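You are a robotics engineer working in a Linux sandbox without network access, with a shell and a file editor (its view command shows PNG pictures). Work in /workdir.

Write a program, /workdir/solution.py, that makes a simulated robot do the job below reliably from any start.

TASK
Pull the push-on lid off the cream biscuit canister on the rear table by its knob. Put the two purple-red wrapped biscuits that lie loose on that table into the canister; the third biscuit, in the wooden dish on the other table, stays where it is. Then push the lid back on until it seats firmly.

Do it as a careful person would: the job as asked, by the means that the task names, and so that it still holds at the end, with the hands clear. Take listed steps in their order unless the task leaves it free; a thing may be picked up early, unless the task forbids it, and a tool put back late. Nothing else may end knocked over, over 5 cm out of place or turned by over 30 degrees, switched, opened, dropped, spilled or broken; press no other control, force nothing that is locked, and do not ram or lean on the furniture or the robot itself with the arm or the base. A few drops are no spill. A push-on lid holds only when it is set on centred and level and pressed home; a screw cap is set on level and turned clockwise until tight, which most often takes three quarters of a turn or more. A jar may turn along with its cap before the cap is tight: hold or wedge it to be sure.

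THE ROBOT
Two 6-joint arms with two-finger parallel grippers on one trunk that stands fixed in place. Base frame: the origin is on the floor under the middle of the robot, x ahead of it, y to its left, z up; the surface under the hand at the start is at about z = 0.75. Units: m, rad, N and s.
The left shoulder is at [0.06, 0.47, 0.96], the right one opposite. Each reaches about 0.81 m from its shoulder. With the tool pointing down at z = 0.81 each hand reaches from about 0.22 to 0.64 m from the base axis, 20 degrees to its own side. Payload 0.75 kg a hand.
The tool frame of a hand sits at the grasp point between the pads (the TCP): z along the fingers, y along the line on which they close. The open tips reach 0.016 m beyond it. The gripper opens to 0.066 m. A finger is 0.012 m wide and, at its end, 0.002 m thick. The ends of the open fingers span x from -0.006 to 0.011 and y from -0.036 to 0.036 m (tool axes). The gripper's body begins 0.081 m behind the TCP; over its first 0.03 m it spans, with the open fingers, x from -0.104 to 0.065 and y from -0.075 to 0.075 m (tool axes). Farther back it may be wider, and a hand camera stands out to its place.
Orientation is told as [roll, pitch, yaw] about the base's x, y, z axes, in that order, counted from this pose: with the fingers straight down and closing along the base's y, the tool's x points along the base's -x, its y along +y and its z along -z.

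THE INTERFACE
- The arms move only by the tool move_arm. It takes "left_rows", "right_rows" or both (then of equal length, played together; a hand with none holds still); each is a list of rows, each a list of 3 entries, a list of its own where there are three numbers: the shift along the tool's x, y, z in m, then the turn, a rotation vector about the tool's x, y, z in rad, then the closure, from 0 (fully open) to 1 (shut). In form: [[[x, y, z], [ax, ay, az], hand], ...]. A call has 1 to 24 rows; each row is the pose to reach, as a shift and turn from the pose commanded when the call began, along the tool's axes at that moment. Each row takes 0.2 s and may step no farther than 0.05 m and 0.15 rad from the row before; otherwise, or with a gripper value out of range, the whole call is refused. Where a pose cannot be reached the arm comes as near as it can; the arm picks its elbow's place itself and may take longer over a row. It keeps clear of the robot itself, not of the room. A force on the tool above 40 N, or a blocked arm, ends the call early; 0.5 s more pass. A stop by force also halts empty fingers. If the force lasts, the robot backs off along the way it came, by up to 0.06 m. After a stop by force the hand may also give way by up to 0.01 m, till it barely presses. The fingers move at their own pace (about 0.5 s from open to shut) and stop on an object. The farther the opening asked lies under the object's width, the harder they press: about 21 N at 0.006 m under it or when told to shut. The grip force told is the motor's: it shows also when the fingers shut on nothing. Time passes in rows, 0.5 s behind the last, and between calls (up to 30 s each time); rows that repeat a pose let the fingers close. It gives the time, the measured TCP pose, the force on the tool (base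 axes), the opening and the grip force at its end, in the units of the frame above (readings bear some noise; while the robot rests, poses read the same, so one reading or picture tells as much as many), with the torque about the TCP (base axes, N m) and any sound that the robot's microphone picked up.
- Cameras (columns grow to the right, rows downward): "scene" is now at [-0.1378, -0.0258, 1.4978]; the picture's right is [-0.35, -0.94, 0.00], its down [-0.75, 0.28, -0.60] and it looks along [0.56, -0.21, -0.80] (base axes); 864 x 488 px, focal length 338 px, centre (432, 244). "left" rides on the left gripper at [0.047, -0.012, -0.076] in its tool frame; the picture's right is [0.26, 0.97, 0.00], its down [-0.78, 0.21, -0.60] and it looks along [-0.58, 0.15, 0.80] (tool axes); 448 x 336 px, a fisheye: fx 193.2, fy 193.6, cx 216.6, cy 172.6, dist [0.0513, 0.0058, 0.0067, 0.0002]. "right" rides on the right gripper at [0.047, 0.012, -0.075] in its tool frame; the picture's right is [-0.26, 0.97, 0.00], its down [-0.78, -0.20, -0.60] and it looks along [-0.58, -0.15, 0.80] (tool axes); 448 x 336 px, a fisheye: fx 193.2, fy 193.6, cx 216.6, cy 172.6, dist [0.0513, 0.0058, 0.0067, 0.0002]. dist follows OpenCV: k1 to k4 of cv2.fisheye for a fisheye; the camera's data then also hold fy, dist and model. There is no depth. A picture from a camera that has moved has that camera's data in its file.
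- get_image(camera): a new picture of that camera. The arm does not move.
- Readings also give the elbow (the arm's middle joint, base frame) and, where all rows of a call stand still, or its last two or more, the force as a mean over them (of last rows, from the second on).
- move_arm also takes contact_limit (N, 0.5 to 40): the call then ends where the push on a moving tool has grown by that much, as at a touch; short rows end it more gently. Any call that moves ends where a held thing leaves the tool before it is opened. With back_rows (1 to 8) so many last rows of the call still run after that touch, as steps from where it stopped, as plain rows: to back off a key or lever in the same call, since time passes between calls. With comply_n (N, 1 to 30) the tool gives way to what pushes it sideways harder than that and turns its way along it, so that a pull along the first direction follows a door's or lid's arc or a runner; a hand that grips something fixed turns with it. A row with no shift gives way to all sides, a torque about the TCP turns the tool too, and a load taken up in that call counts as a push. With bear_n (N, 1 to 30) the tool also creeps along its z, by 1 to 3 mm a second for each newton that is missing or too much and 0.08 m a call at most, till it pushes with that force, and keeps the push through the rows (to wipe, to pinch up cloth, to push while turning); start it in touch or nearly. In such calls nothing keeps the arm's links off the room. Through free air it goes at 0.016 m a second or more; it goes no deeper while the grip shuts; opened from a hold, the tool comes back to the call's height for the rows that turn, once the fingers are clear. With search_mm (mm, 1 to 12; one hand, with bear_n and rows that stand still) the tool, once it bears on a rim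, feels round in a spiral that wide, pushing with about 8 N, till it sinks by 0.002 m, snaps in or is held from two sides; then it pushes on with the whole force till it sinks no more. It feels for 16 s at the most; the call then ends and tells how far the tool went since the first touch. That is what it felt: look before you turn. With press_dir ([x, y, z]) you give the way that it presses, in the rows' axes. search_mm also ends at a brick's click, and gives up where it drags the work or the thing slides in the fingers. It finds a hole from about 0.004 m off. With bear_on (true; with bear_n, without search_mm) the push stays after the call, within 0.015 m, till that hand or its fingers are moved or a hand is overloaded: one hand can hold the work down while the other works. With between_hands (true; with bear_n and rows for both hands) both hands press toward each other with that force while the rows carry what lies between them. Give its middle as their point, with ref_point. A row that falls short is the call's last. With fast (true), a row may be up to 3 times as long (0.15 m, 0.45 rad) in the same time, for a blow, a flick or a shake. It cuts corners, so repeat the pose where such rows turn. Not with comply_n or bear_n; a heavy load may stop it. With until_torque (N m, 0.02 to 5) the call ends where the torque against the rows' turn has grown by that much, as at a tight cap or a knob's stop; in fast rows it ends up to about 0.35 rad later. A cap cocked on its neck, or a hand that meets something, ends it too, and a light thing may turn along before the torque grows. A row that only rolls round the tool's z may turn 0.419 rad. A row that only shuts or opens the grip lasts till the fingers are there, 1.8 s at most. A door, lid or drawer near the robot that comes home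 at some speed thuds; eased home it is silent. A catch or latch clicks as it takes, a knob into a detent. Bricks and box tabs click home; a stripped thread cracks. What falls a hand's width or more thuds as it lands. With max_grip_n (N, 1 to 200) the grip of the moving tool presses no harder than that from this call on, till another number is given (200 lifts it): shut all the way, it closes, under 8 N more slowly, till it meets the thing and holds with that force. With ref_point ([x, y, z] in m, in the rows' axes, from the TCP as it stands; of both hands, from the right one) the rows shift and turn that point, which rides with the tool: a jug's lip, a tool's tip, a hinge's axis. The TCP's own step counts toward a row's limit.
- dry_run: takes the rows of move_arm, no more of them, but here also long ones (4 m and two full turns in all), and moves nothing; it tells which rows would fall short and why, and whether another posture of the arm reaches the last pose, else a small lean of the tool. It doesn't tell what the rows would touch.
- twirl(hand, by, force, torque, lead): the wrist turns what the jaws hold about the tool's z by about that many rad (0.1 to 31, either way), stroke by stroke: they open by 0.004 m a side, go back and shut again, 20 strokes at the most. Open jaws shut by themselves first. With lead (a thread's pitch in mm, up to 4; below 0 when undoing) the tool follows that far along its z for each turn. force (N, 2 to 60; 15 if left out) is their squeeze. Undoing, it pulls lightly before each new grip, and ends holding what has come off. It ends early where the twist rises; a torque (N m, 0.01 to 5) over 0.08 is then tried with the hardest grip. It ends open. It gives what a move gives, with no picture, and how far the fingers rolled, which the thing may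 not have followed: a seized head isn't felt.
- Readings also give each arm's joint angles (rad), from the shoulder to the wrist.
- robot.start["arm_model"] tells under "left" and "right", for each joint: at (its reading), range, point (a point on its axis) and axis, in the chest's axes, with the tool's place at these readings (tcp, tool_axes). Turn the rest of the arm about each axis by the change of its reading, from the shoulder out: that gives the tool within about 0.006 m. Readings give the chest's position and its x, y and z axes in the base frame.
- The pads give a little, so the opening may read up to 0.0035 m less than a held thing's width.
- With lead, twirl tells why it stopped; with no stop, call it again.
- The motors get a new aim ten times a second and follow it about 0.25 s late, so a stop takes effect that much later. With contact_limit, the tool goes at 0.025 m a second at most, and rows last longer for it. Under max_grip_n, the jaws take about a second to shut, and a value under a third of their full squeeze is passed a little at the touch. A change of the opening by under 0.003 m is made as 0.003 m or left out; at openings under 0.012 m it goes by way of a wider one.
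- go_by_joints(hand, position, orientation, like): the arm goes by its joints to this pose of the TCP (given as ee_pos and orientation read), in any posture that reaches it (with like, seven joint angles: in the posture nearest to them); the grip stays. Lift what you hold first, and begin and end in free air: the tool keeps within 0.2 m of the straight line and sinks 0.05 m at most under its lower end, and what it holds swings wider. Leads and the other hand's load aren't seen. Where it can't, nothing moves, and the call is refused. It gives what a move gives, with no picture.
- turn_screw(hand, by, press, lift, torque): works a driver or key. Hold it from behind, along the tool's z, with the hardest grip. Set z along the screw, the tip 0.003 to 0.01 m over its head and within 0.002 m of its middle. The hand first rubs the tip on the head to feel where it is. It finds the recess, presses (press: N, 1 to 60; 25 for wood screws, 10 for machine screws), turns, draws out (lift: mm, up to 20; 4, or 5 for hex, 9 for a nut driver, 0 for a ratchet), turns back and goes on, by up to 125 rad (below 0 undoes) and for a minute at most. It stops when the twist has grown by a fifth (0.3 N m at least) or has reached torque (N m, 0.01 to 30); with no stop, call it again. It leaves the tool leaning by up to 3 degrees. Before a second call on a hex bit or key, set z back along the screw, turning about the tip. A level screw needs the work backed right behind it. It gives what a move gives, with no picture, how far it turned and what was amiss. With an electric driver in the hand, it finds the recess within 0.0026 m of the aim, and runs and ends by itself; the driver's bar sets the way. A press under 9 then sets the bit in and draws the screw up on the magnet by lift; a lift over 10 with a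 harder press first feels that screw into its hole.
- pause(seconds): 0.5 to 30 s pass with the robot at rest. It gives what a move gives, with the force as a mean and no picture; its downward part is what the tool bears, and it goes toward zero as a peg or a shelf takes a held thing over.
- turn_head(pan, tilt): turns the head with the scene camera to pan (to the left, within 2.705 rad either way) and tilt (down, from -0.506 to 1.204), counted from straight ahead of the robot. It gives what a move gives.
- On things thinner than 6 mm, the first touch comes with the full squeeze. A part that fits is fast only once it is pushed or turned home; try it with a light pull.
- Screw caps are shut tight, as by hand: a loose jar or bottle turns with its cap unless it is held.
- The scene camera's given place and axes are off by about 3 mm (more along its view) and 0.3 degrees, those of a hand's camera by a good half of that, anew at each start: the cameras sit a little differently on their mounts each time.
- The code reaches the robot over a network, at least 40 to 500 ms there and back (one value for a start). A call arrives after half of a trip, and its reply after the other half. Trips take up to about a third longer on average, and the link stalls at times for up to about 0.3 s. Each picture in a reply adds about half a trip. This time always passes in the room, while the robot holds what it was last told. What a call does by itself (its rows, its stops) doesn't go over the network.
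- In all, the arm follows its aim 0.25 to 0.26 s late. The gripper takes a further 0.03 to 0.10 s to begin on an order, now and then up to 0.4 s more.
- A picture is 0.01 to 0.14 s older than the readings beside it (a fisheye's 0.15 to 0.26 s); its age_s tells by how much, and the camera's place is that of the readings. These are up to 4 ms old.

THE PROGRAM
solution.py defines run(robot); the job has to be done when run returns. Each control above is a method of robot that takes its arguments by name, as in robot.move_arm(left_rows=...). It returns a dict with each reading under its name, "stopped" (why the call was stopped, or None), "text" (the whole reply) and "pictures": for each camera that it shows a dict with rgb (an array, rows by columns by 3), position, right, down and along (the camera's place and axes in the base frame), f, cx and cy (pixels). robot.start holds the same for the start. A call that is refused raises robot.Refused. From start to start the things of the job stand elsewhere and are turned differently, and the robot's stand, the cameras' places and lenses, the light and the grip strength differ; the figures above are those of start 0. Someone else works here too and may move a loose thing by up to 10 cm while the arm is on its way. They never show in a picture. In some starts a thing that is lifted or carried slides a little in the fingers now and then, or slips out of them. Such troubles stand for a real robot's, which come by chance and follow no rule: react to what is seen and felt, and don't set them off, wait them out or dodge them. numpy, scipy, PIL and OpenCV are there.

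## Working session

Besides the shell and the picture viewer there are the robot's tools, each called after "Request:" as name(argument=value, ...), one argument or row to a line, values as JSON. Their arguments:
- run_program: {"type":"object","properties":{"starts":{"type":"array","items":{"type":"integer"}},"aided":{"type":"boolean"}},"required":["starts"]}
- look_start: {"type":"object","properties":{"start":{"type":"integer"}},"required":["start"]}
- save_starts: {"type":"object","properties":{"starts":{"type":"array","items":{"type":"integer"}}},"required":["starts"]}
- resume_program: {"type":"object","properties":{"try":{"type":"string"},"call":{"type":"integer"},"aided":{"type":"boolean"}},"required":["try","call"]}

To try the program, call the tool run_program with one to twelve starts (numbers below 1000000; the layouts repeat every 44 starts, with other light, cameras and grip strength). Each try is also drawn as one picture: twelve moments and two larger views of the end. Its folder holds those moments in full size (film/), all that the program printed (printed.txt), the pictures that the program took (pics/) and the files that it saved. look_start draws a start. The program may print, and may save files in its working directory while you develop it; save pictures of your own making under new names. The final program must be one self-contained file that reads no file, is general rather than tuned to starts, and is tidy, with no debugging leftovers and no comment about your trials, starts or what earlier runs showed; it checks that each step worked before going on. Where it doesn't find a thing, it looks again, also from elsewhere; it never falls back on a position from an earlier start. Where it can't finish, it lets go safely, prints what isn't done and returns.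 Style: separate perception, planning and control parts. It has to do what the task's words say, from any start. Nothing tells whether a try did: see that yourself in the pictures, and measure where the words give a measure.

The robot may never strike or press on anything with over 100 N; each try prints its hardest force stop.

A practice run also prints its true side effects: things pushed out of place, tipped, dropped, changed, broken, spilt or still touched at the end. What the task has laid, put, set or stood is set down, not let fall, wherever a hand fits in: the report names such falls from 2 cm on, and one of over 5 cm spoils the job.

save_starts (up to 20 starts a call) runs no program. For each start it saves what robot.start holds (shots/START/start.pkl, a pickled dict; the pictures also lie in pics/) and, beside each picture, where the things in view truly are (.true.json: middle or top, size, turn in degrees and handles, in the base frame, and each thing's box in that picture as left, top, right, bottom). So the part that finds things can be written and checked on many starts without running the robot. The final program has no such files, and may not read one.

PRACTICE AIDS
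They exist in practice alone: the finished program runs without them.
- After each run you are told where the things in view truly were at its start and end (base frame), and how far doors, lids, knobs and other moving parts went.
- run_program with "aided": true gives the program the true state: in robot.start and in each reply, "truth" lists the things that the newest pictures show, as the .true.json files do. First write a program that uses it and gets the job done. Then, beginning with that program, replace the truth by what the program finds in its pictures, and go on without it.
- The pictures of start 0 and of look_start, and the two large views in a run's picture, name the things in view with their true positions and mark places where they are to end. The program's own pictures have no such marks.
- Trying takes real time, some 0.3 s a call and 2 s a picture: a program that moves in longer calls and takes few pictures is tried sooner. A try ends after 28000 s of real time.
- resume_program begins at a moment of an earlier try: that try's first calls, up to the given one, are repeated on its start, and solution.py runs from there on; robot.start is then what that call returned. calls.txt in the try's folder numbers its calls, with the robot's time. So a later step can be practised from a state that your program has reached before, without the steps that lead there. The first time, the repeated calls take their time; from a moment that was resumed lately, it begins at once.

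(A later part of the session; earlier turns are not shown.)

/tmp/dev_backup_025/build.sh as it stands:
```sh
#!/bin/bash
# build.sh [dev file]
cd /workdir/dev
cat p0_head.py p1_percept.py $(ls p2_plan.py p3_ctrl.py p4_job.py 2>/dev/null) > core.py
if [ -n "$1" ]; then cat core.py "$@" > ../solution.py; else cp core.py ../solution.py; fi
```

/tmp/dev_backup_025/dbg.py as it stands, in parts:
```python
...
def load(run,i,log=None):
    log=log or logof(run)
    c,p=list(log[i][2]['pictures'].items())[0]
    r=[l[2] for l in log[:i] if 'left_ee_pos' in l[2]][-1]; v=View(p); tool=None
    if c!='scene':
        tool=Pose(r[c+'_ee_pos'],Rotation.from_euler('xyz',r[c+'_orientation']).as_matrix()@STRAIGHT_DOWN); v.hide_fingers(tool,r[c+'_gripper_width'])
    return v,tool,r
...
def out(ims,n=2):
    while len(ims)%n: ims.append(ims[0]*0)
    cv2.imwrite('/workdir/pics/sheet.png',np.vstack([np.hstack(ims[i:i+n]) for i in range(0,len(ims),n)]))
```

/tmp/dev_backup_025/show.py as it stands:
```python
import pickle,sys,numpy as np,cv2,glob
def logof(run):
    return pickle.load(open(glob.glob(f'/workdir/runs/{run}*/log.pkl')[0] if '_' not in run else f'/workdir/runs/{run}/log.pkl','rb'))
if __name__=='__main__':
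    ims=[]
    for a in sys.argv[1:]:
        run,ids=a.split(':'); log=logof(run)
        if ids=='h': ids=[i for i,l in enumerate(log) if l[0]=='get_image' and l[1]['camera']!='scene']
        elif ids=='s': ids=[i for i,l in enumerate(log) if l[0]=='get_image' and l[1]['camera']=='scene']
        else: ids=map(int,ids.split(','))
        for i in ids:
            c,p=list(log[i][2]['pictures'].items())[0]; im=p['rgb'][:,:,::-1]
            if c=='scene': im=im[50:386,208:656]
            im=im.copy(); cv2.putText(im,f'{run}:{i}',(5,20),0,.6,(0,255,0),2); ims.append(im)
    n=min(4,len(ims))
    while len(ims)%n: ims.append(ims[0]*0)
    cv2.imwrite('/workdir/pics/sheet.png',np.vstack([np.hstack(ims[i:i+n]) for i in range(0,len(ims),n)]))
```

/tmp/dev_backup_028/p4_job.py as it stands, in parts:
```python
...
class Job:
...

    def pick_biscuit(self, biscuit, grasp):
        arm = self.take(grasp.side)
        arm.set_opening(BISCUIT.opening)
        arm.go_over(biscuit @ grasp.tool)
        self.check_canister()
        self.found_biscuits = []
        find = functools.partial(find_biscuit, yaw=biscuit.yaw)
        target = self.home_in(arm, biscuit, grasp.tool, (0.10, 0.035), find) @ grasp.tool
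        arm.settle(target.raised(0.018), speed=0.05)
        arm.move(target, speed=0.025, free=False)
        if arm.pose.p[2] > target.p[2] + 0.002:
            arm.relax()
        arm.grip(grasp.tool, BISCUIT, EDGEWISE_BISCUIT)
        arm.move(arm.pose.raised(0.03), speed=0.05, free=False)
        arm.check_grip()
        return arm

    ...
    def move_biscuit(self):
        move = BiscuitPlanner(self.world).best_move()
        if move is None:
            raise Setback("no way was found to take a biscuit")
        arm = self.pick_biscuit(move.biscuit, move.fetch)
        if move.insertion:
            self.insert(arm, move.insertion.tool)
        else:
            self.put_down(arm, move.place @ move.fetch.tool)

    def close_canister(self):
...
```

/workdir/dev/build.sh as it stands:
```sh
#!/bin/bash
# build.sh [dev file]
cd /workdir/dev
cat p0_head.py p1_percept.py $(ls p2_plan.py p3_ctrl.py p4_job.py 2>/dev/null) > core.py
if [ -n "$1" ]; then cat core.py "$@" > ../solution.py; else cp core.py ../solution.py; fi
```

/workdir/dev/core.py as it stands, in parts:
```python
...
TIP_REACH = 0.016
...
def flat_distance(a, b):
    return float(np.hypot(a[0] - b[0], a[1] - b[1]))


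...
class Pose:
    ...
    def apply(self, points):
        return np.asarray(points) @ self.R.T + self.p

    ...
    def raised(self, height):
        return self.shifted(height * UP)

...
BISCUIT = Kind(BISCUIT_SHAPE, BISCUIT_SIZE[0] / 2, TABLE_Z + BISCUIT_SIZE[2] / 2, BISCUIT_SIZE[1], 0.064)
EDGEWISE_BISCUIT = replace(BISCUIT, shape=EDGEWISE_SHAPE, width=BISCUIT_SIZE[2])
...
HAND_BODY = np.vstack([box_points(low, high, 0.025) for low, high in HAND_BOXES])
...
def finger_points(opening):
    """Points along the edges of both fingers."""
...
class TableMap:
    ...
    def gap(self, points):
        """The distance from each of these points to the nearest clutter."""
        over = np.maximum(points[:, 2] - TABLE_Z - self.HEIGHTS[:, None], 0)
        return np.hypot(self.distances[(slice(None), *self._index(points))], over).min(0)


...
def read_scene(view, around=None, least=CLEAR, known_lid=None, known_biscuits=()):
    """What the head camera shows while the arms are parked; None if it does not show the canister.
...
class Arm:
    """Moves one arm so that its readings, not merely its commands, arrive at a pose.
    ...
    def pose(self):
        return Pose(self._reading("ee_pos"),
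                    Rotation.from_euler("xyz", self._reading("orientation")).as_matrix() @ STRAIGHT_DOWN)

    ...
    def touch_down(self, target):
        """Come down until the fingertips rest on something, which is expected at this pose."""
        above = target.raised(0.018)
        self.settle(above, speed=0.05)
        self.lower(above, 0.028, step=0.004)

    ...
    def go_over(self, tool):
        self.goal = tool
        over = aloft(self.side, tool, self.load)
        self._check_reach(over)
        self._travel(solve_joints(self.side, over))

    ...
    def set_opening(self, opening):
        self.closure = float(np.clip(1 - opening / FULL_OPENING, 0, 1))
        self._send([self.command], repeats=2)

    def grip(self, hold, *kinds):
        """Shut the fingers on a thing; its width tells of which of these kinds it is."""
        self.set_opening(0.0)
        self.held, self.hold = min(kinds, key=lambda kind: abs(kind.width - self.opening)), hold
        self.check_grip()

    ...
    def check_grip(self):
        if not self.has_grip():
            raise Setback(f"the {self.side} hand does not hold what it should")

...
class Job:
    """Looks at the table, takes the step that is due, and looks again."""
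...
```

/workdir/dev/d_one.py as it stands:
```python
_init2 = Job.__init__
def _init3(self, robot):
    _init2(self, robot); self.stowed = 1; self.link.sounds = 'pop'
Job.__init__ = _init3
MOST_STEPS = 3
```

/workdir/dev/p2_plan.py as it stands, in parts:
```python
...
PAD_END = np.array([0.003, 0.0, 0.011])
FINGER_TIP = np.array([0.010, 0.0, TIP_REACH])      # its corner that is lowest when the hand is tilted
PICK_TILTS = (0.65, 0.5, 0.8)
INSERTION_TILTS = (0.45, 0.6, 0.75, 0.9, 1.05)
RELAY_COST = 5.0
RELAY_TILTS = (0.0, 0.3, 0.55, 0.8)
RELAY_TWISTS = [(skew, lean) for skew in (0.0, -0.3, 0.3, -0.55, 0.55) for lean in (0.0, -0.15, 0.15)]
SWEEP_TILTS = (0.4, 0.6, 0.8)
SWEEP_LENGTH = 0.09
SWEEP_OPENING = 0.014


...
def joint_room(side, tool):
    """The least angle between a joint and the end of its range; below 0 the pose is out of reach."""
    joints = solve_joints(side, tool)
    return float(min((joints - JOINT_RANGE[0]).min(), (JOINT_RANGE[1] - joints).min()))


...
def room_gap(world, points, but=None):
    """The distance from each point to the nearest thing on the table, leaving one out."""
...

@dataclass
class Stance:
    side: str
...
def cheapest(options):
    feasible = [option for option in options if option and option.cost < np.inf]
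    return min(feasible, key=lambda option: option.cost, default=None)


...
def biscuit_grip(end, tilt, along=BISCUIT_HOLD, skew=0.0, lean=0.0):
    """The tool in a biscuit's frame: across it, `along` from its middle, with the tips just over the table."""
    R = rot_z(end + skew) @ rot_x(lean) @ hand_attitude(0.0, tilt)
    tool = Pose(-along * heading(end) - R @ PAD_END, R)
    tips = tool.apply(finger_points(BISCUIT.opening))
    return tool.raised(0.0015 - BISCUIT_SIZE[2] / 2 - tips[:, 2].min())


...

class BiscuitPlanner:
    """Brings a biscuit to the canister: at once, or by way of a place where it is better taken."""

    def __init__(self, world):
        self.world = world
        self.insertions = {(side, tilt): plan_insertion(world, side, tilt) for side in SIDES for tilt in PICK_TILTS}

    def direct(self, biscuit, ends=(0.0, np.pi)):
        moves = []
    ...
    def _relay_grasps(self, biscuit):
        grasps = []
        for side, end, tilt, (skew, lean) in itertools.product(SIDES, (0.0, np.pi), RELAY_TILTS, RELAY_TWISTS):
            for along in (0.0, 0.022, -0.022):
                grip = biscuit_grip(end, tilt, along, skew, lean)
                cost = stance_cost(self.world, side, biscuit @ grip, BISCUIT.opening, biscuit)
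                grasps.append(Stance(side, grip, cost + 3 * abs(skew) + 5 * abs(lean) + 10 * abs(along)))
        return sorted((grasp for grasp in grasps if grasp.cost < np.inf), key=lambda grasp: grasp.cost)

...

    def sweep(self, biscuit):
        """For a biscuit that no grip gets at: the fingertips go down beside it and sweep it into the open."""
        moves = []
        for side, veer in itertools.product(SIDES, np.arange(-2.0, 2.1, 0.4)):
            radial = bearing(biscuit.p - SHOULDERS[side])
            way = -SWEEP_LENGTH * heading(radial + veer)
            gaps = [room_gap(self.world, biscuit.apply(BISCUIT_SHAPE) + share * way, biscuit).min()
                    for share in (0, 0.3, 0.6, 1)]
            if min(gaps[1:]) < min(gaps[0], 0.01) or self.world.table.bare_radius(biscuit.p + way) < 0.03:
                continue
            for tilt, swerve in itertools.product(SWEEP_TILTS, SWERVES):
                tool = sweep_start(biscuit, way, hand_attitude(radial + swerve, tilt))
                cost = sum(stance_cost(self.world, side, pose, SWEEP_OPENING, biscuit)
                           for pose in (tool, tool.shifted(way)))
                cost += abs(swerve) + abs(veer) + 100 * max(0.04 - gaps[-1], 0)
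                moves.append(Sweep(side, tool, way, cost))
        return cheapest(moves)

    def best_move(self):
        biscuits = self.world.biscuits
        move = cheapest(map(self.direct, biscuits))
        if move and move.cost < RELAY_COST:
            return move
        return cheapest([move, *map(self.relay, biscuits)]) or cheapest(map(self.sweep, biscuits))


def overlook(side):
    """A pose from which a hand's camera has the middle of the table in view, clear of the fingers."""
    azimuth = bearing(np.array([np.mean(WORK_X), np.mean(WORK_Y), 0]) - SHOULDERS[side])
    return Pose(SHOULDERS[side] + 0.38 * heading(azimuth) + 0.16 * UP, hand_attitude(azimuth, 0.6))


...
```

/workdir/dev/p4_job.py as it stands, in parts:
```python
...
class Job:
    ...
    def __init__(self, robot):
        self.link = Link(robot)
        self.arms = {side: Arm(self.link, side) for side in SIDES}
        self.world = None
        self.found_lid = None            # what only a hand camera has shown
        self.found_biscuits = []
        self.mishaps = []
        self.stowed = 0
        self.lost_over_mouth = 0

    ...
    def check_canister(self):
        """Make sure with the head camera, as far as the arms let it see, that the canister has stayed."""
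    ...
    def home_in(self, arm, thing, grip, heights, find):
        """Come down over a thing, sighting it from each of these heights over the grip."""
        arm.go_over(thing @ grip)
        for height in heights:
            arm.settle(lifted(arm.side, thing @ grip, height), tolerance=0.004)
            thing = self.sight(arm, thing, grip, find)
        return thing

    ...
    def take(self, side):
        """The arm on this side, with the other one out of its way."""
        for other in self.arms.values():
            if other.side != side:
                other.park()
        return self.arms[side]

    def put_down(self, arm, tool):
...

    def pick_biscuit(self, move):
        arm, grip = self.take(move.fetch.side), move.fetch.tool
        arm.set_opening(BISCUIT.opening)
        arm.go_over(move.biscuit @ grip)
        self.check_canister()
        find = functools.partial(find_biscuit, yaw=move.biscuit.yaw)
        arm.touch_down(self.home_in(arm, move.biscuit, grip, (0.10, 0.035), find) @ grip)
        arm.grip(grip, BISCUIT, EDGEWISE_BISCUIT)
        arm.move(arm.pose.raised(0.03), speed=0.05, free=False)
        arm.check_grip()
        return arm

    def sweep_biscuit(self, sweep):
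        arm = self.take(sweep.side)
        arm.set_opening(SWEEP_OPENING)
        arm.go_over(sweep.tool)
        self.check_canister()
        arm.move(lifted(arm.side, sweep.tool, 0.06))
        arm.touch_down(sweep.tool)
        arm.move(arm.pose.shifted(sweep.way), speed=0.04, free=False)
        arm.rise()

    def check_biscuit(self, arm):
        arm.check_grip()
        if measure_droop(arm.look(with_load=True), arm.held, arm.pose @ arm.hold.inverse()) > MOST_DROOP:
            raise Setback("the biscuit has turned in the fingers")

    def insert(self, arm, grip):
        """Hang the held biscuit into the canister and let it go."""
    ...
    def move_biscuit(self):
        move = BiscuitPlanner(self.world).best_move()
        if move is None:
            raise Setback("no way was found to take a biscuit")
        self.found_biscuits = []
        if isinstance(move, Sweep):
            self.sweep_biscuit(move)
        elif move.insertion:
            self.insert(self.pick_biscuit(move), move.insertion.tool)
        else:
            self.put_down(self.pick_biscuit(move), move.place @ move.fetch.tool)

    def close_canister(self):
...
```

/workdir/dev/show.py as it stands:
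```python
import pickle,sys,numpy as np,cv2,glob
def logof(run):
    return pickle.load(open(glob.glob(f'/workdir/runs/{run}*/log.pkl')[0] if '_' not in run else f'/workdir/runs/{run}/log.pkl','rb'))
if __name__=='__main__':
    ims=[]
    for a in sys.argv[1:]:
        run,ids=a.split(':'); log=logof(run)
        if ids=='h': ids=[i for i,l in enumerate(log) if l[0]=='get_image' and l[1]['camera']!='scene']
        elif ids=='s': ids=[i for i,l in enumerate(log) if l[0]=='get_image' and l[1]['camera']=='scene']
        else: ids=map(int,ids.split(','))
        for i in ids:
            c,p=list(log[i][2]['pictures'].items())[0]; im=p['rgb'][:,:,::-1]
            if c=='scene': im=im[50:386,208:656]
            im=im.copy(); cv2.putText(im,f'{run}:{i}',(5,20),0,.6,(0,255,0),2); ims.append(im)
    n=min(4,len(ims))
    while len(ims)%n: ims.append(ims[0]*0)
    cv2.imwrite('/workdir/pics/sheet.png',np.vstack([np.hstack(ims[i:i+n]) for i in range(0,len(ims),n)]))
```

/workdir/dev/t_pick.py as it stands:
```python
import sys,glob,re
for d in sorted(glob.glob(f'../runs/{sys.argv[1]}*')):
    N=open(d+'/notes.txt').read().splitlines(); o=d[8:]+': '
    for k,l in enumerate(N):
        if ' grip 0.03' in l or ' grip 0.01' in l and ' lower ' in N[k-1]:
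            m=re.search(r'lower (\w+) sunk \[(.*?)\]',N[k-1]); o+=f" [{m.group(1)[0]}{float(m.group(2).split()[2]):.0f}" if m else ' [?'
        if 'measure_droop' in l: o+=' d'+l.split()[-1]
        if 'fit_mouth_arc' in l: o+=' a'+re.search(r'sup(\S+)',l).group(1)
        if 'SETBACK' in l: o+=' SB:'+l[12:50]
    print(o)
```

```bash
cd /workdir/dev; python - <<'E'
p=open('p2_plan.py').read()
p=p[:p.index("    def sweep(self, biscuit):")]+p[p.index("    def best_move(self):"):]
p=p[:p.index("@dataclass\nclass Sweep:")]+p[p.index("class BiscuitPlanner:"):]
old=p[p.index("    def best_move(self):"):p.index("def overlook(")]
p=p.replace(old,'''    def best_move(self):
        move = cheapest(map(self.direct, self.world.biscuits))
        if move and move.cost < RELAY_COST:
            return move
        return cheapest([move, *map(self.relay, self.world.biscuits)])


''')
p=p.replace('''SWEEP_TILTS = (0.4, 0.6, 0.8)
SWEEP_LENGTH = 0.09
SWEEP_OPENING = 0.014
''','')
p=p.replace("FINGER_TIP = np.array([0.010, 0.0, TIP_REACH])      # its corner that is lowest when the hand is tilted\n","")
p=p.replace("RELAY_TWISTS = [(skew, lean) for skew in (0.0, -0.3, 0.3, -0.55, 0.55) for lean in (0.0, -0.15, 0.15)]",
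 "RELAY_TWISTS = list(itertools.product((0.0, -0.3, 0.3, -0.55, 0.55, -0.7, 0.7), (0.0, -0.15, 0.15, -0.3, 0.3)))")
p=p.replace("                grasps.append(Stance(side, grip, cost + 3 * abs(skew) + 5 * abs(lean) + 10 * abs(along)))",
"""                cost += 3 * abs(skew) + 5 * abs(lean) + 10 * abs(along) + 3 * (abs(skew) > 0.6) + 3 * (abs(lean) > 0.2)
                grasps.append(Stance(side, grip, cost))""")
open('p2_plan.py','w').write(p)
j=open('p4_job.py').read()
j=j[:j.index("    def sweep_biscuit(")]+j[j.index("    def check_biscuit("):]
j=j.replace('''        if isinstance(move, Sweep):
            self.sweep_biscuit(move)
        elif move.insertion:
            self.insert(self.pick_biscuit(move), move.insertion.tool)
        else:
            self.put_down(self.pick_biscuit(move), move.place @ move.fetch.tool)
''','''        arm = self.pick_biscuit(move.biscuit, move.fetch)
        if move.insertion:
            self.insert(arm, move.insertion.tool)
        else:
            self.put_down(arm, move.place @ move.fetch.tool)
''').replace("        self.found_biscuits = []\n        arm = self.pick","        arm = self.pick")
old=j[j.index("    def pick_biscuit("):j.index("        arm.move(arm.pose.raised(0.03), speed=0.05, free=False)\n        arm.check_grip()\n        return arm")]
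j=j.replace(old,'''    def pick_biscuit(self, biscuit, grasp):
        arm = self.take(grasp.side)
        arm.set_opening(BISCUIT.opening)
        arm.go_over(biscuit @ grasp.tool)
        self.check_canister()
        self.found_biscuits = []
        find = functools.partial(find_biscuit, yaw=biscuit.yaw)
        arm.touch_down(self.home_in(arm, biscuit, grasp.tool, (0.10, 0.035), find) @ grasp.tool)
        arm.grip(grasp.tool, BISCUIT, EDGEWISE_BISCUIT)
''')
open('p4_job.py','w').write(j)
E
./build.sh dwrap.py d_one.py; diff /tmp/dev_backup_028/p2_plan.py p2_plan.py | grep -c .; grep -n "BiscuitMove:" -A8 p2_plan.py
python - <<'E'
from dbg import *
import time
v,_,_=load('029_start91',145); W=read_scene(v); t0=time.time(); P=BiscuitPlanner(W); m=P.best_move()
print(time.time()-t0,m and (m.fetch.side,m.cost,m.fetch.tool.p,m.fetch.tool.R[:,1:].T,m.place.p))
b=W.biscuits[0]
for end,tilt,skew,lean in itertools.product((0,np.pi),(.55,.8),(.7,-.7),(.3,-.3)):
    t=b@biscuit_grip(end,tilt,.022,skew,lean); r=joint_room('right',t)
    if r>0: print(end,tilt,skew,lean,round(r,2),room_gap(W,t.apply(finger_points(.064)),b).min(),room_gap(W,t.apply(HAND_BODY)).min(),W.table.gap(t.apply(HAND_BODY)).min())
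E
```

```text
83
334:class BiscuitMove:
335-    biscuit: Pose
336-    fetch: Stance
337-    insertion: Stance            # None if the biscuit is only moved to a better place
338-    place: Pose
339-    cost: float
340-
341-
342-class BiscuitPlanner:
4.215174198150635 None
0 0.55 -0.7 -0.3 0.18 0.0 0.0 0.0
0 0.8 -0.7 -0.3 0.2 0.0 0.0 0.0
3.141592653589793 0.55 0.7 0.3 0.01 0.003001795539393684 0.0 0.0468826559899256
```

```bash
cd /workdir/dev; cat > d_force.py <<'E'
# first move: a relay with an extreme twist; then one pick that is too shallow
STATE = dict(n=0, high=True)
_best = BiscuitPlanner.best_move
def _best1(self):
    global RELAY_TWISTS
    STATE['n'] += 1
    if STATE['n'] > 1: return _best(self)
    k = int(abs(ROBOT.start['left_ee_pos'][0]) * 1e4) % 3; keep = RELAY_TWISTS
    RELAY_TWISTS = [[(.7, 0), (-.7, 0)], [(0, .3), (0, -.3)], [(.7, .3), (-.7, -.3), (.7, -.3), (-.7, .3)]][k]
    m = cheapest(map(self.relay, self.world.biscuits)); RELAY_TWISTS = keep
    print('twist mode', k, bool(m))
    return m or _best(self)
BiscuitPlanner.best_move = _best1
_td = Arm.touch_down
def _td1(self, target):
    _td(self, target)
    if STATE['n'] > 1 and STATE['high']:
        STATE['high'] = False; self.move(self.pose.raised(0.0125), speed=0.02, free=False)
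Arm.touch_down = _td1
E
./build.sh dwrap.py d_force.py
```

```text
(no output)
```

Request:
run_program(
  starts=[103,104,106,108],
  aided=true,
)

```text
start 103: the program ran to its end; ended at 336 s after 190 calls; force stops 0; side effects: none; picture: runs/037_start103/film.png
truly, at the start (base frame, m): biscuit canister middle [0.47, 0.006, 0.817], turned 57.0 degrees; wrapped biscuit middle [0.41, -0.15, 0.758], turned 96.0 degrees; wrapped biscuit middle [0.35, 0.147, 0.758], turned -163.0 degrees; lid middle [0.47, 0.006, 0.893], turned 57.0 degrees
truly, at the end (base frame, m): biscuit canister middle [0.469, 0.006, 0.817], turned 56.0 degrees; plastic wrapping film middle [0.508, 0.48, 0.754], its own corners [[0.67, 0.426, 0.758], [0.592, 0.629, 0.754], [0.354, 0.524, 0.762], [0.425, 0.371, 0.782]], 90% lying open
truly, parts that move: glasses case lid turns from 0 (shut) to 95 (open) degrees: -0 at the start, -0 to -0 on the way, -0 at the end
twist mode 1 True
Setback: the right hand does not hold what it should.
Done: both biscuits are in the canister, and the lid has snapped home.
END unseen bis[0.469, 0.006, 0.817]t0 wra[0.469, 0.006, 0.769]t12 wra[0.469, 0.002, 0.79]t18 [[0.469, 0.006, 0.769], [0.469, 0.002, 0.79]]

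start 104: the program ran to its end; ended at 496 s after 245 calls; force stops 0; side effects: none; picture: runs/037_start104/film.png
truly, at the start (base frame, m): biscuit canister middle [0.528, 0.164, 0.817], turned 11.0 degrees; wrapped biscuit middle [0.467, 0.063, 0.758], turned -177.0 degrees; wrapped biscuit middle [0.345, 0.255, 0.758], turned -42.0 degrees; lid middle [0.528, 0.164, 0.893], turned 11.0 degrees
truly, at the end (base frame, m): biscuit canister middle [0.528, 0.164, 0.817], turned 11.0 degrees; plastic wrapping film middle [0.508, 0.48, 0.754], its own corners [[0.67, 0.426, 0.758], [0.592, 0.629, 0.754], [0.354, 0.524, 0.762], [0.425, 0.371, 0.782]], 90% lying open; lid middle [0.528, 0.164, 0.893], turned 12.0 degrees
truly, parts that move: glasses case lid turns from 0 (shut) to 95 (open) degrees: -0 at the start, -0 to -0 on the way, -0 at the end
twist mode 0 True
Done: both biscuits are in the canister, and the lid has snapped home.
END lid[0. 0. 0.] t0 can[0.528, 0.164, 0.817] t0 [[0.528, 0.164, 0.769], [0.528, 0.164, 0.786]]

start 106: the program ran to its end; ended at 433 s after 220 calls; force stops 0; side effects: none; picture: runs/037_start106/film.png
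truly, at the start (base frame, m): biscuit canister middle [0.507, -0.122, 0.817], turned -93.0 degrees; wrapped biscuit middle [0.36, -0.186, 0.758], turned 12.0 degrees; wrapped biscuit middle [0.575, -0.008, 0.758], turned 173.0 degrees; lid middle [0.507, -0.122, 0.893], turned -93.0 degrees
truly, at the end (base frame, m): biscuit canister middle [0.506, -0.123, 0.817], turned -93.0 degrees; wrapped biscuit middle [0.506, -0.123, 0.787], turned 77.0 degrees; plastic wrapping film middle [0.508, 0.48, 0.754], its own corners [[0.67, 0.426, 0.758], [0.592, 0.629, 0.754], [0.354, 0.524, 0.762], [0.425, 0.371, 0.782]], 90% lying open
truly, parts that move: glasses case lid turns from 0 (shut) to 95 (open) degrees: -0 at the start, -0 to -0 on the way, -0 at the end
twist mode 1 True
Setback: the right hand does not hold what it should.
Done: both biscuits are in the canister, and the lid has snapped home.
END unseen bis[0.506, -0.123, 0.817]t0 wra[0.506, -0.123, 0.787]t14 [[0.506, -0.123, 0.787]]

start 108: the program ran to its end; ended at 382 s after 230 calls; force stops 0; side effects: none; picture: runs/037_start108/film.png
truly, at the start (base frame, m): biscuit canister middle [0.485, -0.094, 0.817], turned -116.0 degrees; wrapped biscuit middle [0.414, -0.232, 0.758], turned 150.0 degrees; wrapped biscuit middle [0.474, 0.05, 0.758], turned 10.0 degrees; lid middle [0.485, -0.094, 0.893], turned -116.0 degrees
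truly, at the end (base frame, m): biscuit canister middle [0.484, -0.094, 0.817], turned -116.0 degrees; wrapped biscuit middle [0.484, -0.094, 0.77], turned -142.0 degrees; wrapped biscuit middle [0.484, -0.095, 0.787], turned 11.0 degrees; plastic wrapping film middle [0.558, 0.48, 0.754], its own corners [[0.719, 0.426, 0.758], [0.642, 0.63, 0.754], [0.404, 0.524, 0.762], [0.475, 0.371, 0.782]], 90% lying open
truly, parts that move: glasses case lid turns from 0 (shut) to 95 (open) degrees: -0 at the start, -0 to -0 on the way, -0 at the end
twist mode 2 True
Setback: the right arm was stopped (stopped in row 7 (right hand): the held thing left the tool; the commanded pose is now the measured one).
Done: both biscuits are in the canister, and the lid has snapped home.
END unseen bis[0.484, -0.094, 0.817]t0 wra[0.484, -0.094, 0.77]t13 wra[0.484, -0.095, 0.787]t166 [[0.484, -0.094, 0.77], [0.484, -0.095, 0.787]]
```

```bash
cd /workdir/dev; python t_pick.py 037; for s in 103 104 106 108; do echo == $s; grep -E " grip |> put_down|> insert|SETB" ../runs/037_start$s/notes.txt | sed -n 3,7p | sed -E 's/bis\[[^t]*t0 //; s/lid\[[^t]*t[0-9]+ //; s/, /,/g; s/\b0\.([0-9])/.\1/g' | cut -c1-100; done
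```

```text
037_start103:  SB:the right hand does not hold what it s [T23 d4 a0.89 a0.89 [F23 d-12 a0.92 a1.00
037_start104:  [T21 [F22 d9 a0.06 a0.97 [T22 [T22 d-6 a0.81 a1.00
037_start106:  SB:the right hand does not hold what it s [T23 d7 a0.03 a1.00 [T18 [T21 d-15 a0.78 a1.00
037_start108:  [F23 [T22 d3 a0.72 a1.00 [F23 SB:the right arm was stopped (stopped in  [F25 d-9 a0.78 a1.00
== 103
 53 SETBACK the right hand does not hold what it should
 76 grip .0329 wra[.426,-.144,.759]t0 wra[.35,.147,.758]t0
 77 > insert wra[.424,-.146,.786]t1 wra[.35,.147,.758]t0
123 grip .0333 wra[.47,.006,.769]t12 wra[.35,.144,.758]t0
124 > insert wra[.47,.006,.769]t12 wra[.351,.144,.787]t0
== 104
 55 grip .0337 wra[.467,.063,.758]t0 wra[.354,.252,.759]t1
 56 > put_down wra[.467,.063,.758]t0 wra[.355,.251,.79]t1
 92 grip .0326 wra[.467,.063,.758]t0 wra[.318,.114,.758]t0
 93 > insert wra[.468,.061,.79]t0 wra[.318,.114,.758]t0
140 grip .0333 wra[.528,.164,.769]t12 wra[.318,.114,.758]t0
== 106
 48 SETBACK the right hand does not hold what it should
 70 grip .0328 wra[.364,-.198,.758]t0 wra[.575,-.008,.758]t0
 71 > insert wra[.362,-.2,.784]t4 wra[.575,-.008,.758]t0
117 grip .0348 wra[.506,-.122,.77]t13 wra[.575,-.012,.758]t1
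118 > put_down wra[.506,-.122,.77]t13 wra[.575,-.013,.782]t6
== 108
 54 grip .0336 wra[.408,-.221,.76]t8 wra[.474,.05,.758]t0
 55 > put_down wra[.407,-.221,.79]t8 wra[.474,.05,.758]t0
 92 grip .0328 wra[.383,-.352,.759]t0 wra[.474,.05,.758]t0
 93 > insert wra[.379,-.352,.787]t0 wra[.474,.05,.758]t0
138 grip .0336 wra[.484,-.094,.77]t12 wra[.474,.054,.758]t0
```

```bash
cd /workdir/dev; sed -i 's/(0.0, -0.15, 0.15, -0.3, 0.3)))/(0.0, -0.15, 0.15, -0.24, 0.24)))/' p2_plan.py; cat > d_hold.py <<'E'
_init2 = Job.__init__
def _init3(self, robot):
    _init2(self, robot); self.link.sounds = 'pop'
    a = self.arms['left']; a.held, a.hold, a.closure = BISCUIT, biscuit_grip(0., .65), 1.0
    try: self.check_biscuit(a)
    except Setback as s: print('first:', s)
Job.__init__ = _init3
MOST_STEPS = 3
E
./build.sh dwrap.py d_hold.py; awk 'length>120{print FILENAME": "FNR}' p?_*.py
```

```text
(no output)
```

Request:
resume_program(
  try="runs/029_start91",
  call=55,
  aided=true,
)

```text
start 91: the program ran to its end; ended at 247 s after 98 calls; force stops 0; side effects: none; picture: runs/038_start91/film.png
truly, at the start (base frame, m): biscuit canister middle [0.553, 0.015, 0.817], turned -113.0 degrees; wrapped biscuit middle [0.338, -0.137, 0.758], turned 63.0 degrees; wrapped biscuit middle [0.454, 0.219, 0.758], turned 20.0 degrees; lid middle [0.553, 0.015, 0.893], turned -113.0 degrees
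truly, at the end (base frame, m): biscuit canister middle [0.553, 0.015, 0.817], turned -113.0 degrees; wrapped biscuit middle [0.356, 0.018, 0.758], turned 90.0 degrees; wrapped biscuit middle [0.553, 0.015, 0.769], turned -62.0 degrees; lid middle [0.455, -0.438, 0.772], turned 161.0 degrees; plastic wrapping film middle [0.508, 0.48, 0.754], its own corners [[0.669, 0.426, 0.758], [0.592, 0.63, 0.754], [0.354, 0.524, 0.762], [0.425, 0.371, 0.782]], 90% lying open
truly, parts that move: glasses case lid turns from 0 (shut) to 95 (open) degrees: -0 at the start, -0 to -0 on the way, -0 at the end
first: the biscuit has turned in the fingers
Not done: 1 of the biscuits did not get into the canister, and the lid has not been pushed home over both biscuits.
END lid[ -98. -453. -121.] t0 can[0.553, 0.015, 0.817] t0 [[0.356, 0.018, 0.758], [0.553, 0.015, 0.769]]
```

```bash
cd /workdir/dev; ./build.sh dwrap.py; rm -rf /tmp/dev_backup_039; mkdir /tmp/dev_backup_039; cp p?_*.py /tmp/dev_backup_039
```

```text
(no output)
```

Request:
run_program(
  starts=[109,112,113,114,115,117,118,135,136,138,149,151],
  aided=true,
)

```text
start 109: the program ran to its end; ended at 264 s after 167 calls; force stops 0; side effects: none; picture: runs/039_start109/film.png
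truly, at the start (base frame, m): biscuit canister middle [0.52, -0.052, 0.817], turned -37.0 degrees; wrapped biscuit middle [0.393, -0.176, 0.758], turned 174.0 degrees; wrapped biscuit middle [0.503, 0.15, 0.758], turned 172.0 degrees; lid middle [0.52, -0.052, 0.893], turned -37.0 degrees
truly, at the end (base frame, m): biscuit canister middle [0.521, -0.054, 0.817], turned -39.0 degrees; wrapped biscuit middle [0.521, -0.054, 0.769], turned 64.0 degrees; wrapped biscuit middle [0.524, -0.067, 0.792], turned 177.0 degrees; plastic wrapping film middle [0.558, 0.43, 0.754], its own corners [[0.72, 0.376, 0.758], [0.642, 0.579, 0.754], [0.404, 0.474, 0.762], [0.475, 0.321, 0.782]], 90% lying open
truly, parts that move: glasses case lid turns from 0 (shut) to 95 (open) degrees: -0 at the start, -0 to -0 on the way, -0 at the end
Done: both biscuits are in the canister, and the lid has snapped home.
END unseen bis[0.521, -0.054, 0.817]t0 wra[0.521, -0.054, 0.769]t12 wra[0.524, -0.067, 0.792]t141 [[0.521, -0.054, 0.769], [0.524, -0.067, 0.792]]

start 112: the program ran to its end; ended at 469 s after 238 calls; force stops 0; side effects: none; picture: runs/039_start112/film.png
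truly, at the start (base frame, m): biscuit canister middle [0.478, -0.007, 0.817], turned 178.0 degrees; wrapped biscuit middle [0.322, -0.084, 0.758], turned 77.0 degrees; wrapped biscuit middle [0.426, 0.147, 0.758], turned 130.0 degrees; lid middle [0.478, -0.007, 0.893], turned 178.0 degrees; glasses case lid middle [0.627, -0.228, 0.779], turned to -0.0 degrees (shut 0.0, open 95.0); coffee cup middle [0.643, -0.083, 0.783], turned -55.0 degrees; glasses case middle [0.627, -0.228, 0.759], turned 114.0 degrees
truly, at the end (base frame, m): biscuit canister middle [0.479, -0.008, 0.817], turned 178.0 degrees; wrapped biscuit middle [0.479, -0.008, 0.769], turned 127.0 degrees; wrapped biscuit middle [0.505, -0.022, 0.82], turned -49.0 degrees; plastic wrapping film middle [0.558, 0.53, 0.754], its own corners [[0.72, 0.476, 0.758], [0.642, 0.679, 0.754], [0.404, 0.574, 0.762], [0.475, 0.421, 0.782]], 90% lying open
truly, parts that move: glasses case lid turns from 0 (shut) to 95 (open) degrees: -0 at the start, -0 to -0 on the way, -0 at the end
Setback: the right arm was stopped (stopped in row 5 (right hand): the held thing left the tool; the commanded pose is now the measured one).
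Done: both biscuits are in the canister, and the lid has snapped home.
END unseen bis[0.479, -0.008, 0.817]t0 wra[0.479, -0.008, 0.769]t12 wra[0.505, -0.022, 0.82]t76 [[0.479, -0.008, 0.769], [0.505, -0.022, 0.82]]

start 113: the program ran to its end; ended at 310 s after 166 calls; force stops 0; side effects: none; picture: runs/039_start113/film.png
truly, at the start (base frame, m): biscuit canister middle [0.499, -0.046, 0.817], turned -82.0 degrees; wrapped biscuit middle [0.291, -0.203, 0.758], turned 120.0 degrees; wrapped biscuit middle [0.321, 0.086, 0.758], turned -53.0 degrees; lid middle [0.499, -0.046, 0.893], turned -82.0 degrees
truly, at the end (base frame, m): biscuit canister middle [0.499, -0.046, 0.817], turned -83.0 degrees; wrapped biscuit middle [0.499, -0.046, 0.769], turned -160.0 degrees; wrapped biscuit middle [0.497, -0.045, 0.788], turned 69.0 degrees; plastic wrapping film middle [0.458, 0.43, 0.754], its own corners [[0.62, 0.376, 0.758], [0.542, 0.579, 0.754], [0.304, 0.474, 0.762], [0.375, 0.321, 0.782]], 90% lying open; glasses case lid middle [0.583, -0.385, 0.779], turned to -0.0 degrees (shut 0.0, open 95.0); glasses case middle [0.583, -0.385, 0.759], turned 114.0 degrees
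truly, parts that move: glasses case lid turns from 0 (shut) to 95 (open) degrees: -0 at the start, -0 to -0 on the way, -0 at the end
Done: both biscuits are in the canister, and the lid has snapped home.
END unseen bis[0.499, -0.046, 0.817]t0 wra[0.499, -0.046, 0.769]t12 wra[0.497, -0.045, 0.788]t15 [[0.499, -0.046, 0.769], [0.497, -0.045, 0.788]]

start 114: the program ran to its end; ended at 311 s after 171 calls; force stops 0; side effects: none; picture: runs/039_start114/film.png
truly, at the start (base frame, m): biscuit canister middle [0.55, -0.023, 0.817], turned -157.0 degrees; wrapped biscuit middle [0.409, -0.15, 0.758], turned 95.0 degrees; wrapped biscuit middle [0.534, 0.119, 0.758], turned 74.0 degrees; lid middle [0.55, -0.023, 0.893], turned -157.0 degrees; coffee cup middle [0.598, -0.214, 0.783], turned -55.0 degrees
truly, at the end (base frame, m): biscuit canister middle [0.55, -0.023, 0.817], turned -155.0 degrees; wrapped biscuit middle [0.55, -0.021, 0.77], turned 28.0 degrees; wrapped biscuit middle [0.558, -0.021, 0.793], turned 113.0 degrees; plastic wrapping film middle [0.458, 0.53, 0.754], its own corners [[0.62, 0.476, 0.758], [0.542, 0.679, 0.754], [0.304, 0.574, 0.762], [0.375, 0.421, 0.782]], 90% lying open; glasses case lid middle [0.583, -0.359, 0.779], turned to -0.0 degrees (shut 0.0, open 95.0)
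truly, parts that move: glasses case lid turns from 0 (shut) to 95 (open) degrees: -0 at the start, -0 to -0 on the way, -0 at the end
Done: both biscuits are in the canister, and the lid has snapped home.
END unseen bis[0.55, -0.023, 0.817]t0 wra[0.55, -0.021, 0.77]t166 wra[0.558, -0.021, 0.793]t150 [[0.55, -0.021, 0.77], [0.558, -0.021, 0.793]]

start 115: the program ran to its end; ended at 317 s after 201 calls; force stops 0; side effects: none; picture: runs/039_start115/film.png
truly, at the start (base frame, m): biscuit canister middle [0.374, -0.014, 0.817], turned -2.0 degrees; wrapped biscuit middle [0.329, -0.214, 0.758], turned -155.0 degrees; wrapped biscuit middle [0.384, 0.105, 0.758], turned 105.0 degrees; lid middle [0.374, -0.014, 0.893], turned -2.0 degrees
truly, at the end (base frame, m): biscuit canister middle [0.375, -0.013, 0.817], turned -2.0 degrees; plastic wrapping film middle [0.508, 0.48, 0.754], its own corners [[0.669, 0.426, 0.758], [0.592, 0.63, 0.754], [0.354, 0.524, 0.762], [0.425, 0.371, 0.782]], 90% lying open
truly, parts that move: glasses case lid turns from 0 (shut) to 95 (open) degrees: -0 at the start, -0 to -0 on the way, -0 at the end
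Done: both biscuits are in the canister, and the lid has snapped home.
END unseen bis[0.375, -0.013, 0.817]t0 wra[0.375, -0.013, 0.788]t15 wra[0.375, -0.013, 0.769]t12 [[0.375, -0.013, 0.788], [0.375, -0.013, 0.769]]

start 117: the program ran to its end; ended at 391 s after 238 calls; force stops 0; side effects: none; picture: runs/039_start117/film.png
truly, at the start (base frame, m): biscuit canister middle [0.564, 0.091, 0.817], turned -172.0 degrees; wrapped biscuit middle [0.493, -0.089, 0.758], turned -21.0 degrees; wrapped biscuit middle [0.605, 0.243, 0.758], turned 104.0 degrees; lid middle [0.564, 0.091, 0.893], turned -172.0 degrees; plastic wrapping film middle [0.558, 0.43, 0.754], its own corners [[0.72, 0.376, 0.758], [0.642, 0.579, 0.754], [0.404, 0.474, 0.762], [0.475, 0.321, 0.782]], 90% lying open
truly, at the end (base frame, m): biscuit canister middle [0.563, 0.09, 0.817], turned -172.0 degrees; plastic wrapping film middle [0.558, 0.43, 0.754], its own corners [[0.72, 0.376, 0.758], [0.642, 0.579, 0.754], [0.404, 0.474, 0.762], [0.475, 0.321, 0.782]], 90% lying open
truly, parts that move: glasses case lid turns from 0 (shut) to 95 (open) degrees: -0 at the start, -0 to -0 on the way, -0 at the end
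Done: both biscuits are in the canister, and the lid has snapped home.
END unseen bis[0.563, 0.09, 0.817]t0 wra[0.563, 0.09, 0.77]t12 [[0.563, 0.09, 0.77]]

start 118: the program ran to its end; ended at 416 s after 242 calls; force stops 0; side effects: none; picture: runs/039_start118/film.png
truly, at the start (base frame, m): biscuit canister middle [0.509, 0.073, 0.817], turned -179.0 degrees; wrapped biscuit middle [0.478, -0.174, 0.758], turned 28.0 degrees; wrapped biscuit middle [0.345, 0.218, 0.758], turned -19.0 degrees; lid middle [0.509, 0.073, 0.893], turned -179.0 degrees
truly, at the end (base frame, m): biscuit canister middle [0.507, 0.074, 0.817], turned 178.0 degrees; plastic wrapping film middle [0.508, 0.53, 0.754], its own corners [[0.669, 0.476, 0.758], [0.592, 0.68, 0.754], [0.354, 0.574, 0.762], [0.425, 0.421, 0.782]], 90% lying open
truly, parts that move: glasses case lid turns from 0 (shut) to 95 (open) degrees: -0 at the start, -0 to -0 on the way, -0 at the end
Done: both biscuits are in the canister, and the lid has snapped home.
END unseen bis[0.507, 0.074, 0.817]t0 wra[0.507, 0.074, 0.787]t14 [[0.507, 0.074, 0.787]]

start 135: the program ran to its end; ended at 418 s after 206 calls; force stops 0; side effects: none; picture: runs/039_start135/film.png
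truly, at the start (base frame, m): biscuit canister middle [0.553, 0.015, 0.817], turned -113.0 degrees; wrapped biscuit middle [0.338, -0.137, 0.758], turned 63.0 degrees; wrapped biscuit middle [0.454, 0.219, 0.758], turned 20.0 degrees; lid middle [0.553, 0.015, 0.893], turned -113.0 degrees
truly, at the end (base frame, m): biscuit canister middle [0.552, 0.014, 0.817], turned -112.0 degrees; wrapped biscuit middle [0.562, 0.022, 0.789], turned 81.0 degrees; wrapped biscuit middle [0.548, -0.013, 0.799], turned 84.0 degrees; plastic wrapping film middle [0.508, 0.48, 0.754], its own corners [[0.67, 0.426, 0.758], [0.592, 0.629, 0.754], [0.354, 0.524, 0.762], [0.425, 0.371, 0.782]], 90% lying open
truly, parts that move: glasses case lid turns from 0 (shut) to 95 (open) degrees: -0 at the start, -0 to -0 on the way, -0 at the end
Done: both biscuits are in the canister, and the lid has snapped home.
END unseen bis[0.552, 0.014, 0.817]t0 wra[0.562, 0.022, 0.789]t133 wra[0.548, -0.013, 0.799]t73 [[0.562, 0.022, 0.789], [0.548, -0.013, 0.799]]

start 136: the program ran to its end; ended at 316 s after 167 calls; force stops 0; side effects: none; picture: runs/039_start136/film.png
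truly, at the start (base frame, m): biscuit canister middle [0.553, 0.009, 0.817], turned -119.0 degrees; wrapped biscuit middle [0.438, -0.112, 0.758], turned 153.0 degrees; wrapped biscuit middle [0.485, 0.126, 0.758], turned -173.0 degrees; lid middle [0.553, 0.009, 0.893], turned -119.0 degrees
truly, at the end (base frame, m): biscuit canister middle [0.552, 0.01, 0.817], turned -118.0 degrees; wrapped biscuit middle [0.572, -0.016, 0.801], turned -52.0 degrees; plastic wrapping film middle [0.508, 0.48, 0.754], its own corners [[0.67, 0.426, 0.758], [0.592, 0.629, 0.754], [0.354, 0.524, 0.762], [0.425, 0.371, 0.782]], 90% lying open
truly, parts that move: glasses case lid turns from 0 (shut) to 95 (open) degrees: -0 at the start, -0 to -0 on the way, -0 at the end
Done: both biscuits are in the canister, and the lid has snapped home.
END unseen bis[0.552, 0.01, 0.817]t0 wra[0.572, -0.016, 0.801]t81 [[0.572, -0.016, 0.801]]

start 138: the program ran to its end; ended at 336 s after 203 calls; force stops 0; side effects: none; picture: runs/039_start138/film.png
truly, at the start (base frame, m): biscuit canister middle [0.428, 0.155, 0.817], turned -175.0 degrees; wrapped biscuit middle [0.369, -0.053, 0.758], turned 54.0 degrees; wrapped biscuit middle [0.608, 0.282, 0.758], turned -31.0 degrees; lid middle [0.428, 0.155, 0.893], turned -175.0 degrees; plastic wrapping film middle [0.508, 0.48, 0.754], its own corners [[0.67, 0.426, 0.758], [0.592, 0.629, 0.754], [0.354, 0.524, 0.762], [0.425, 0.371, 0.782]], 90% lying open
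truly, at the end (base frame, m): biscuit canister middle [0.426, 0.157, 0.817], turned -176.0 degrees; lid middle [0.426, 0.156, 0.892], turned -177.0 degrees; glass pebble middle [0.318, 0.404, 0.753], turned -70.0 degrees; glass pebble middle [0.317, 0.364, 0.753], turned 170.0 degrees; plastic wrapping film middle [0.508, 0.48, 0.754], its own corners [[0.67, 0.426, 0.758], [0.592, 0.629, 0.754], [0.354, 0.524, 0.762], [0.425, 0.371, 0.782]], 90% lying open; glass pebble middle [0.339, 0.349, 0.753], turned 130.0 degrees
truly, parts that move: glasses case lid turns from 0 (shut) to 95 (open) degrees: -0 at the start, -0 to -0 on the way, -0 at the end
Done: both biscuits are in the canister, and the lid has snapped home.
END lid[ 0. -1. -1.] t0 can[0.426, 0.157, 0.817] t0 [[0.426, 0.156, 0.77]]

start 149: the program ran to its end; ended at 371 s after 207 calls; force stops 0; side effects: none; picture: runs/039_start149/film.png
truly, at the start (base frame, m): biscuit canister middle [0.573, 0.008, 0.817], turned 18.0 degrees; wrapped biscuit middle [0.422, -0.157, 0.758], turned -164.0 degrees; wrapped biscuit middle [0.64, 0.189, 0.758], turned -122.0 degrees; lid middle [0.573, 0.008, 0.893], turned 18.0 degrees
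truly, at the end (base frame, m): biscuit canister middle [0.573, 0.008, 0.817], turned 18.0 degrees; wrapped biscuit middle [0.572, 0.009, 0.771], turned -142.0 degrees; wrapped biscuit middle [0.583, -0.004, 0.791], turned 144.0 degrees; plastic wrapping film middle [0.558, 0.48, 0.754], its own corners [[0.72, 0.426, 0.758], [0.642, 0.629, 0.754], [0.404, 0.524, 0.762], [0.475, 0.371, 0.782]], 90% lying open
truly, parts that move: glasses case lid turns from 0 (shut) to 95 (open) degrees: -0 at the start, -0 to -0 on the way, -0 at the end
Done: both biscuits are in the canister, and the lid has snapped home.
END unseen bis[0.573, 0.008, 0.817]t0 wra[0.572, 0.009, 0.771]t165 wra[0.583, -0.004, 0.791]t130 [[0.572, 0.009, 0.771], [0.583, -0.004, 0.791]]

start 151: the program ran to its end; ended at 310 s after 181 calls; force stops 0; side effects: none; picture: runs/039_start151/film.png
truly, at the start (base frame, m): biscuit canister middle [0.551, -0.011, 0.817], turned 142.0 degrees; wrapped biscuit middle [0.48, -0.186, 0.758], turned 120.0 degrees; wrapped biscuit middle [0.475, 0.13, 0.758], turned 8.0 degrees; lid middle [0.551, -0.011, 0.893], turned 142.0 degrees; coffee cup middle [0.609, -0.183, 0.783], turned -55.0 degrees
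truly, at the end (base frame, m): biscuit canister middle [0.551, -0.011, 0.817], turned 143.0 degrees; wrapped biscuit middle [0.551, -0.011, 0.787], turned 43.0 degrees; wrapped biscuit middle [0.551, -0.011, 0.769], turned -166.0 degrees; plastic wrapping film middle [0.508, 0.43, 0.754], its own corners [[0.67, 0.376, 0.758], [0.592, 0.579, 0.754], [0.354, 0.474, 0.762], [0.425, 0.321, 0.782]], 90% lying open; glasses case lid middle [0.593, -0.328, 0.779], turned to -0.0 degrees (shut 0.0, open 95.0)
truly, parts that move: glasses case lid turns from 0 (shut) to 95 (open) degrees: -0 at the start, -0 to -0 on the way, -0 at the end
Done: both biscuits are in the canister, and the lid has snapped home.
END unseen bis[0.551, -0.011, 0.817]t0 wra[0.551, -0.011, 0.787]t13 wra[0.551, -0.011, 0.769]t12 [[0.551, -0.011, 0.787], [0.551, -0.011, 0.769]]
```

```bash
cd /workdir/dev; cat > t_end.py <<'E'
from dbg import *
import glob,os
from multiprocessing import Pool
def one(d):
    run=os.path.basename(d); log=logof(run)
    if 'truth' not in log[0][2] or not os.path.exists(d+'/notes.txt'): return None
    N=open(d+'/notes.txt').read().splitlines()
    cl=[int(l[:3]) for l in N if '> close_canister' in l]
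    if not cl: return (run,'no closing')
    can=[t['centre'] for l in log[:cl[-1]+1] for t in l[2].get('truth',[]) if t['name']=='biscuit canister'][-1]
    best=[]; out=[]
    for l in log[cl[-1]-3:]:
        w=[t for t in l[2].get('truth',[]) if 'wrapped' in t['name'] and t['centre'][0]<.9]
        i=[t for t in w if flat_distance(t['centre'],can)<.05]; out+=[t['centre'] for t in w if t not in i]
        if len(i)>len(best): best=i
    ins=[int(l[:3]) for l in N if '> insert' in l]
    first=[t['foot_top_z'][1] for l in log[ins[-1]-3:ins[-1]+9] for t in l[2].get('truth',[]) if 'wrapped' in t['name'] and flat_distance(t['centre'],can)<.05 and t['centre'][2]<.83][-1:]
    blocked=[l.split()[2] for l in N if ' lower ' in l and ins[-1]<int(l[:3])<cl[-1]]
    return run,len(best),out[:1],max([t['foot_top_z'][1] for t in best],default=0),first,blocked
if __name__=='__main__':
    R=[r for r in Pool(2).map(one,sorted(sum([glob.glob(f'../runs/{r}*') for r in sys.argv[1].split(',')],[]))) if r]
    print(len(R),'odd:',[r[:3] for r in R if r[1]!=2 or r[2]])
    R=[r for r in R if len(r)>2]
    print('highest',[(r[0],r[3],r[4],r[5]) for r in sorted(R,key=lambda r:-r[3])[:6]])
    print('first stood',[(r[0],r[3],r[4][0],''.join(b[0] for b in r[5])) for r in R if r[4] and r[4][0]>.83])
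E
timeout 570 python t_end.py 021,022,023,024,029,032,037,039
```

```text
76 odd: [('023_start49', 1, []), ('029_start91', 'no closing')]
highest [('021_start15', 0.871, [0.787], ['False', 'False']), ('021_start19', 0.871, [0.787], ['False', 'False']), ('039_start112', 0.869, [0.789], ['False', 'False']), ('023_start46', 0.863, [0.787], ['False', 'False']), ('023_start45', 0.862, [0.791], ['False', 'False']), ('023_start48', 0.848, [0.848], ['False', 'False'])]
first stood [('022_start26', 0.834, 0.847, 'FF'), ('023_start48', 0.848, 0.848, 'FF'), ('039_start135', 0.846, 0.848, 'FF'), ('039_start136', 0.848, 0.848, 'FF')]
```

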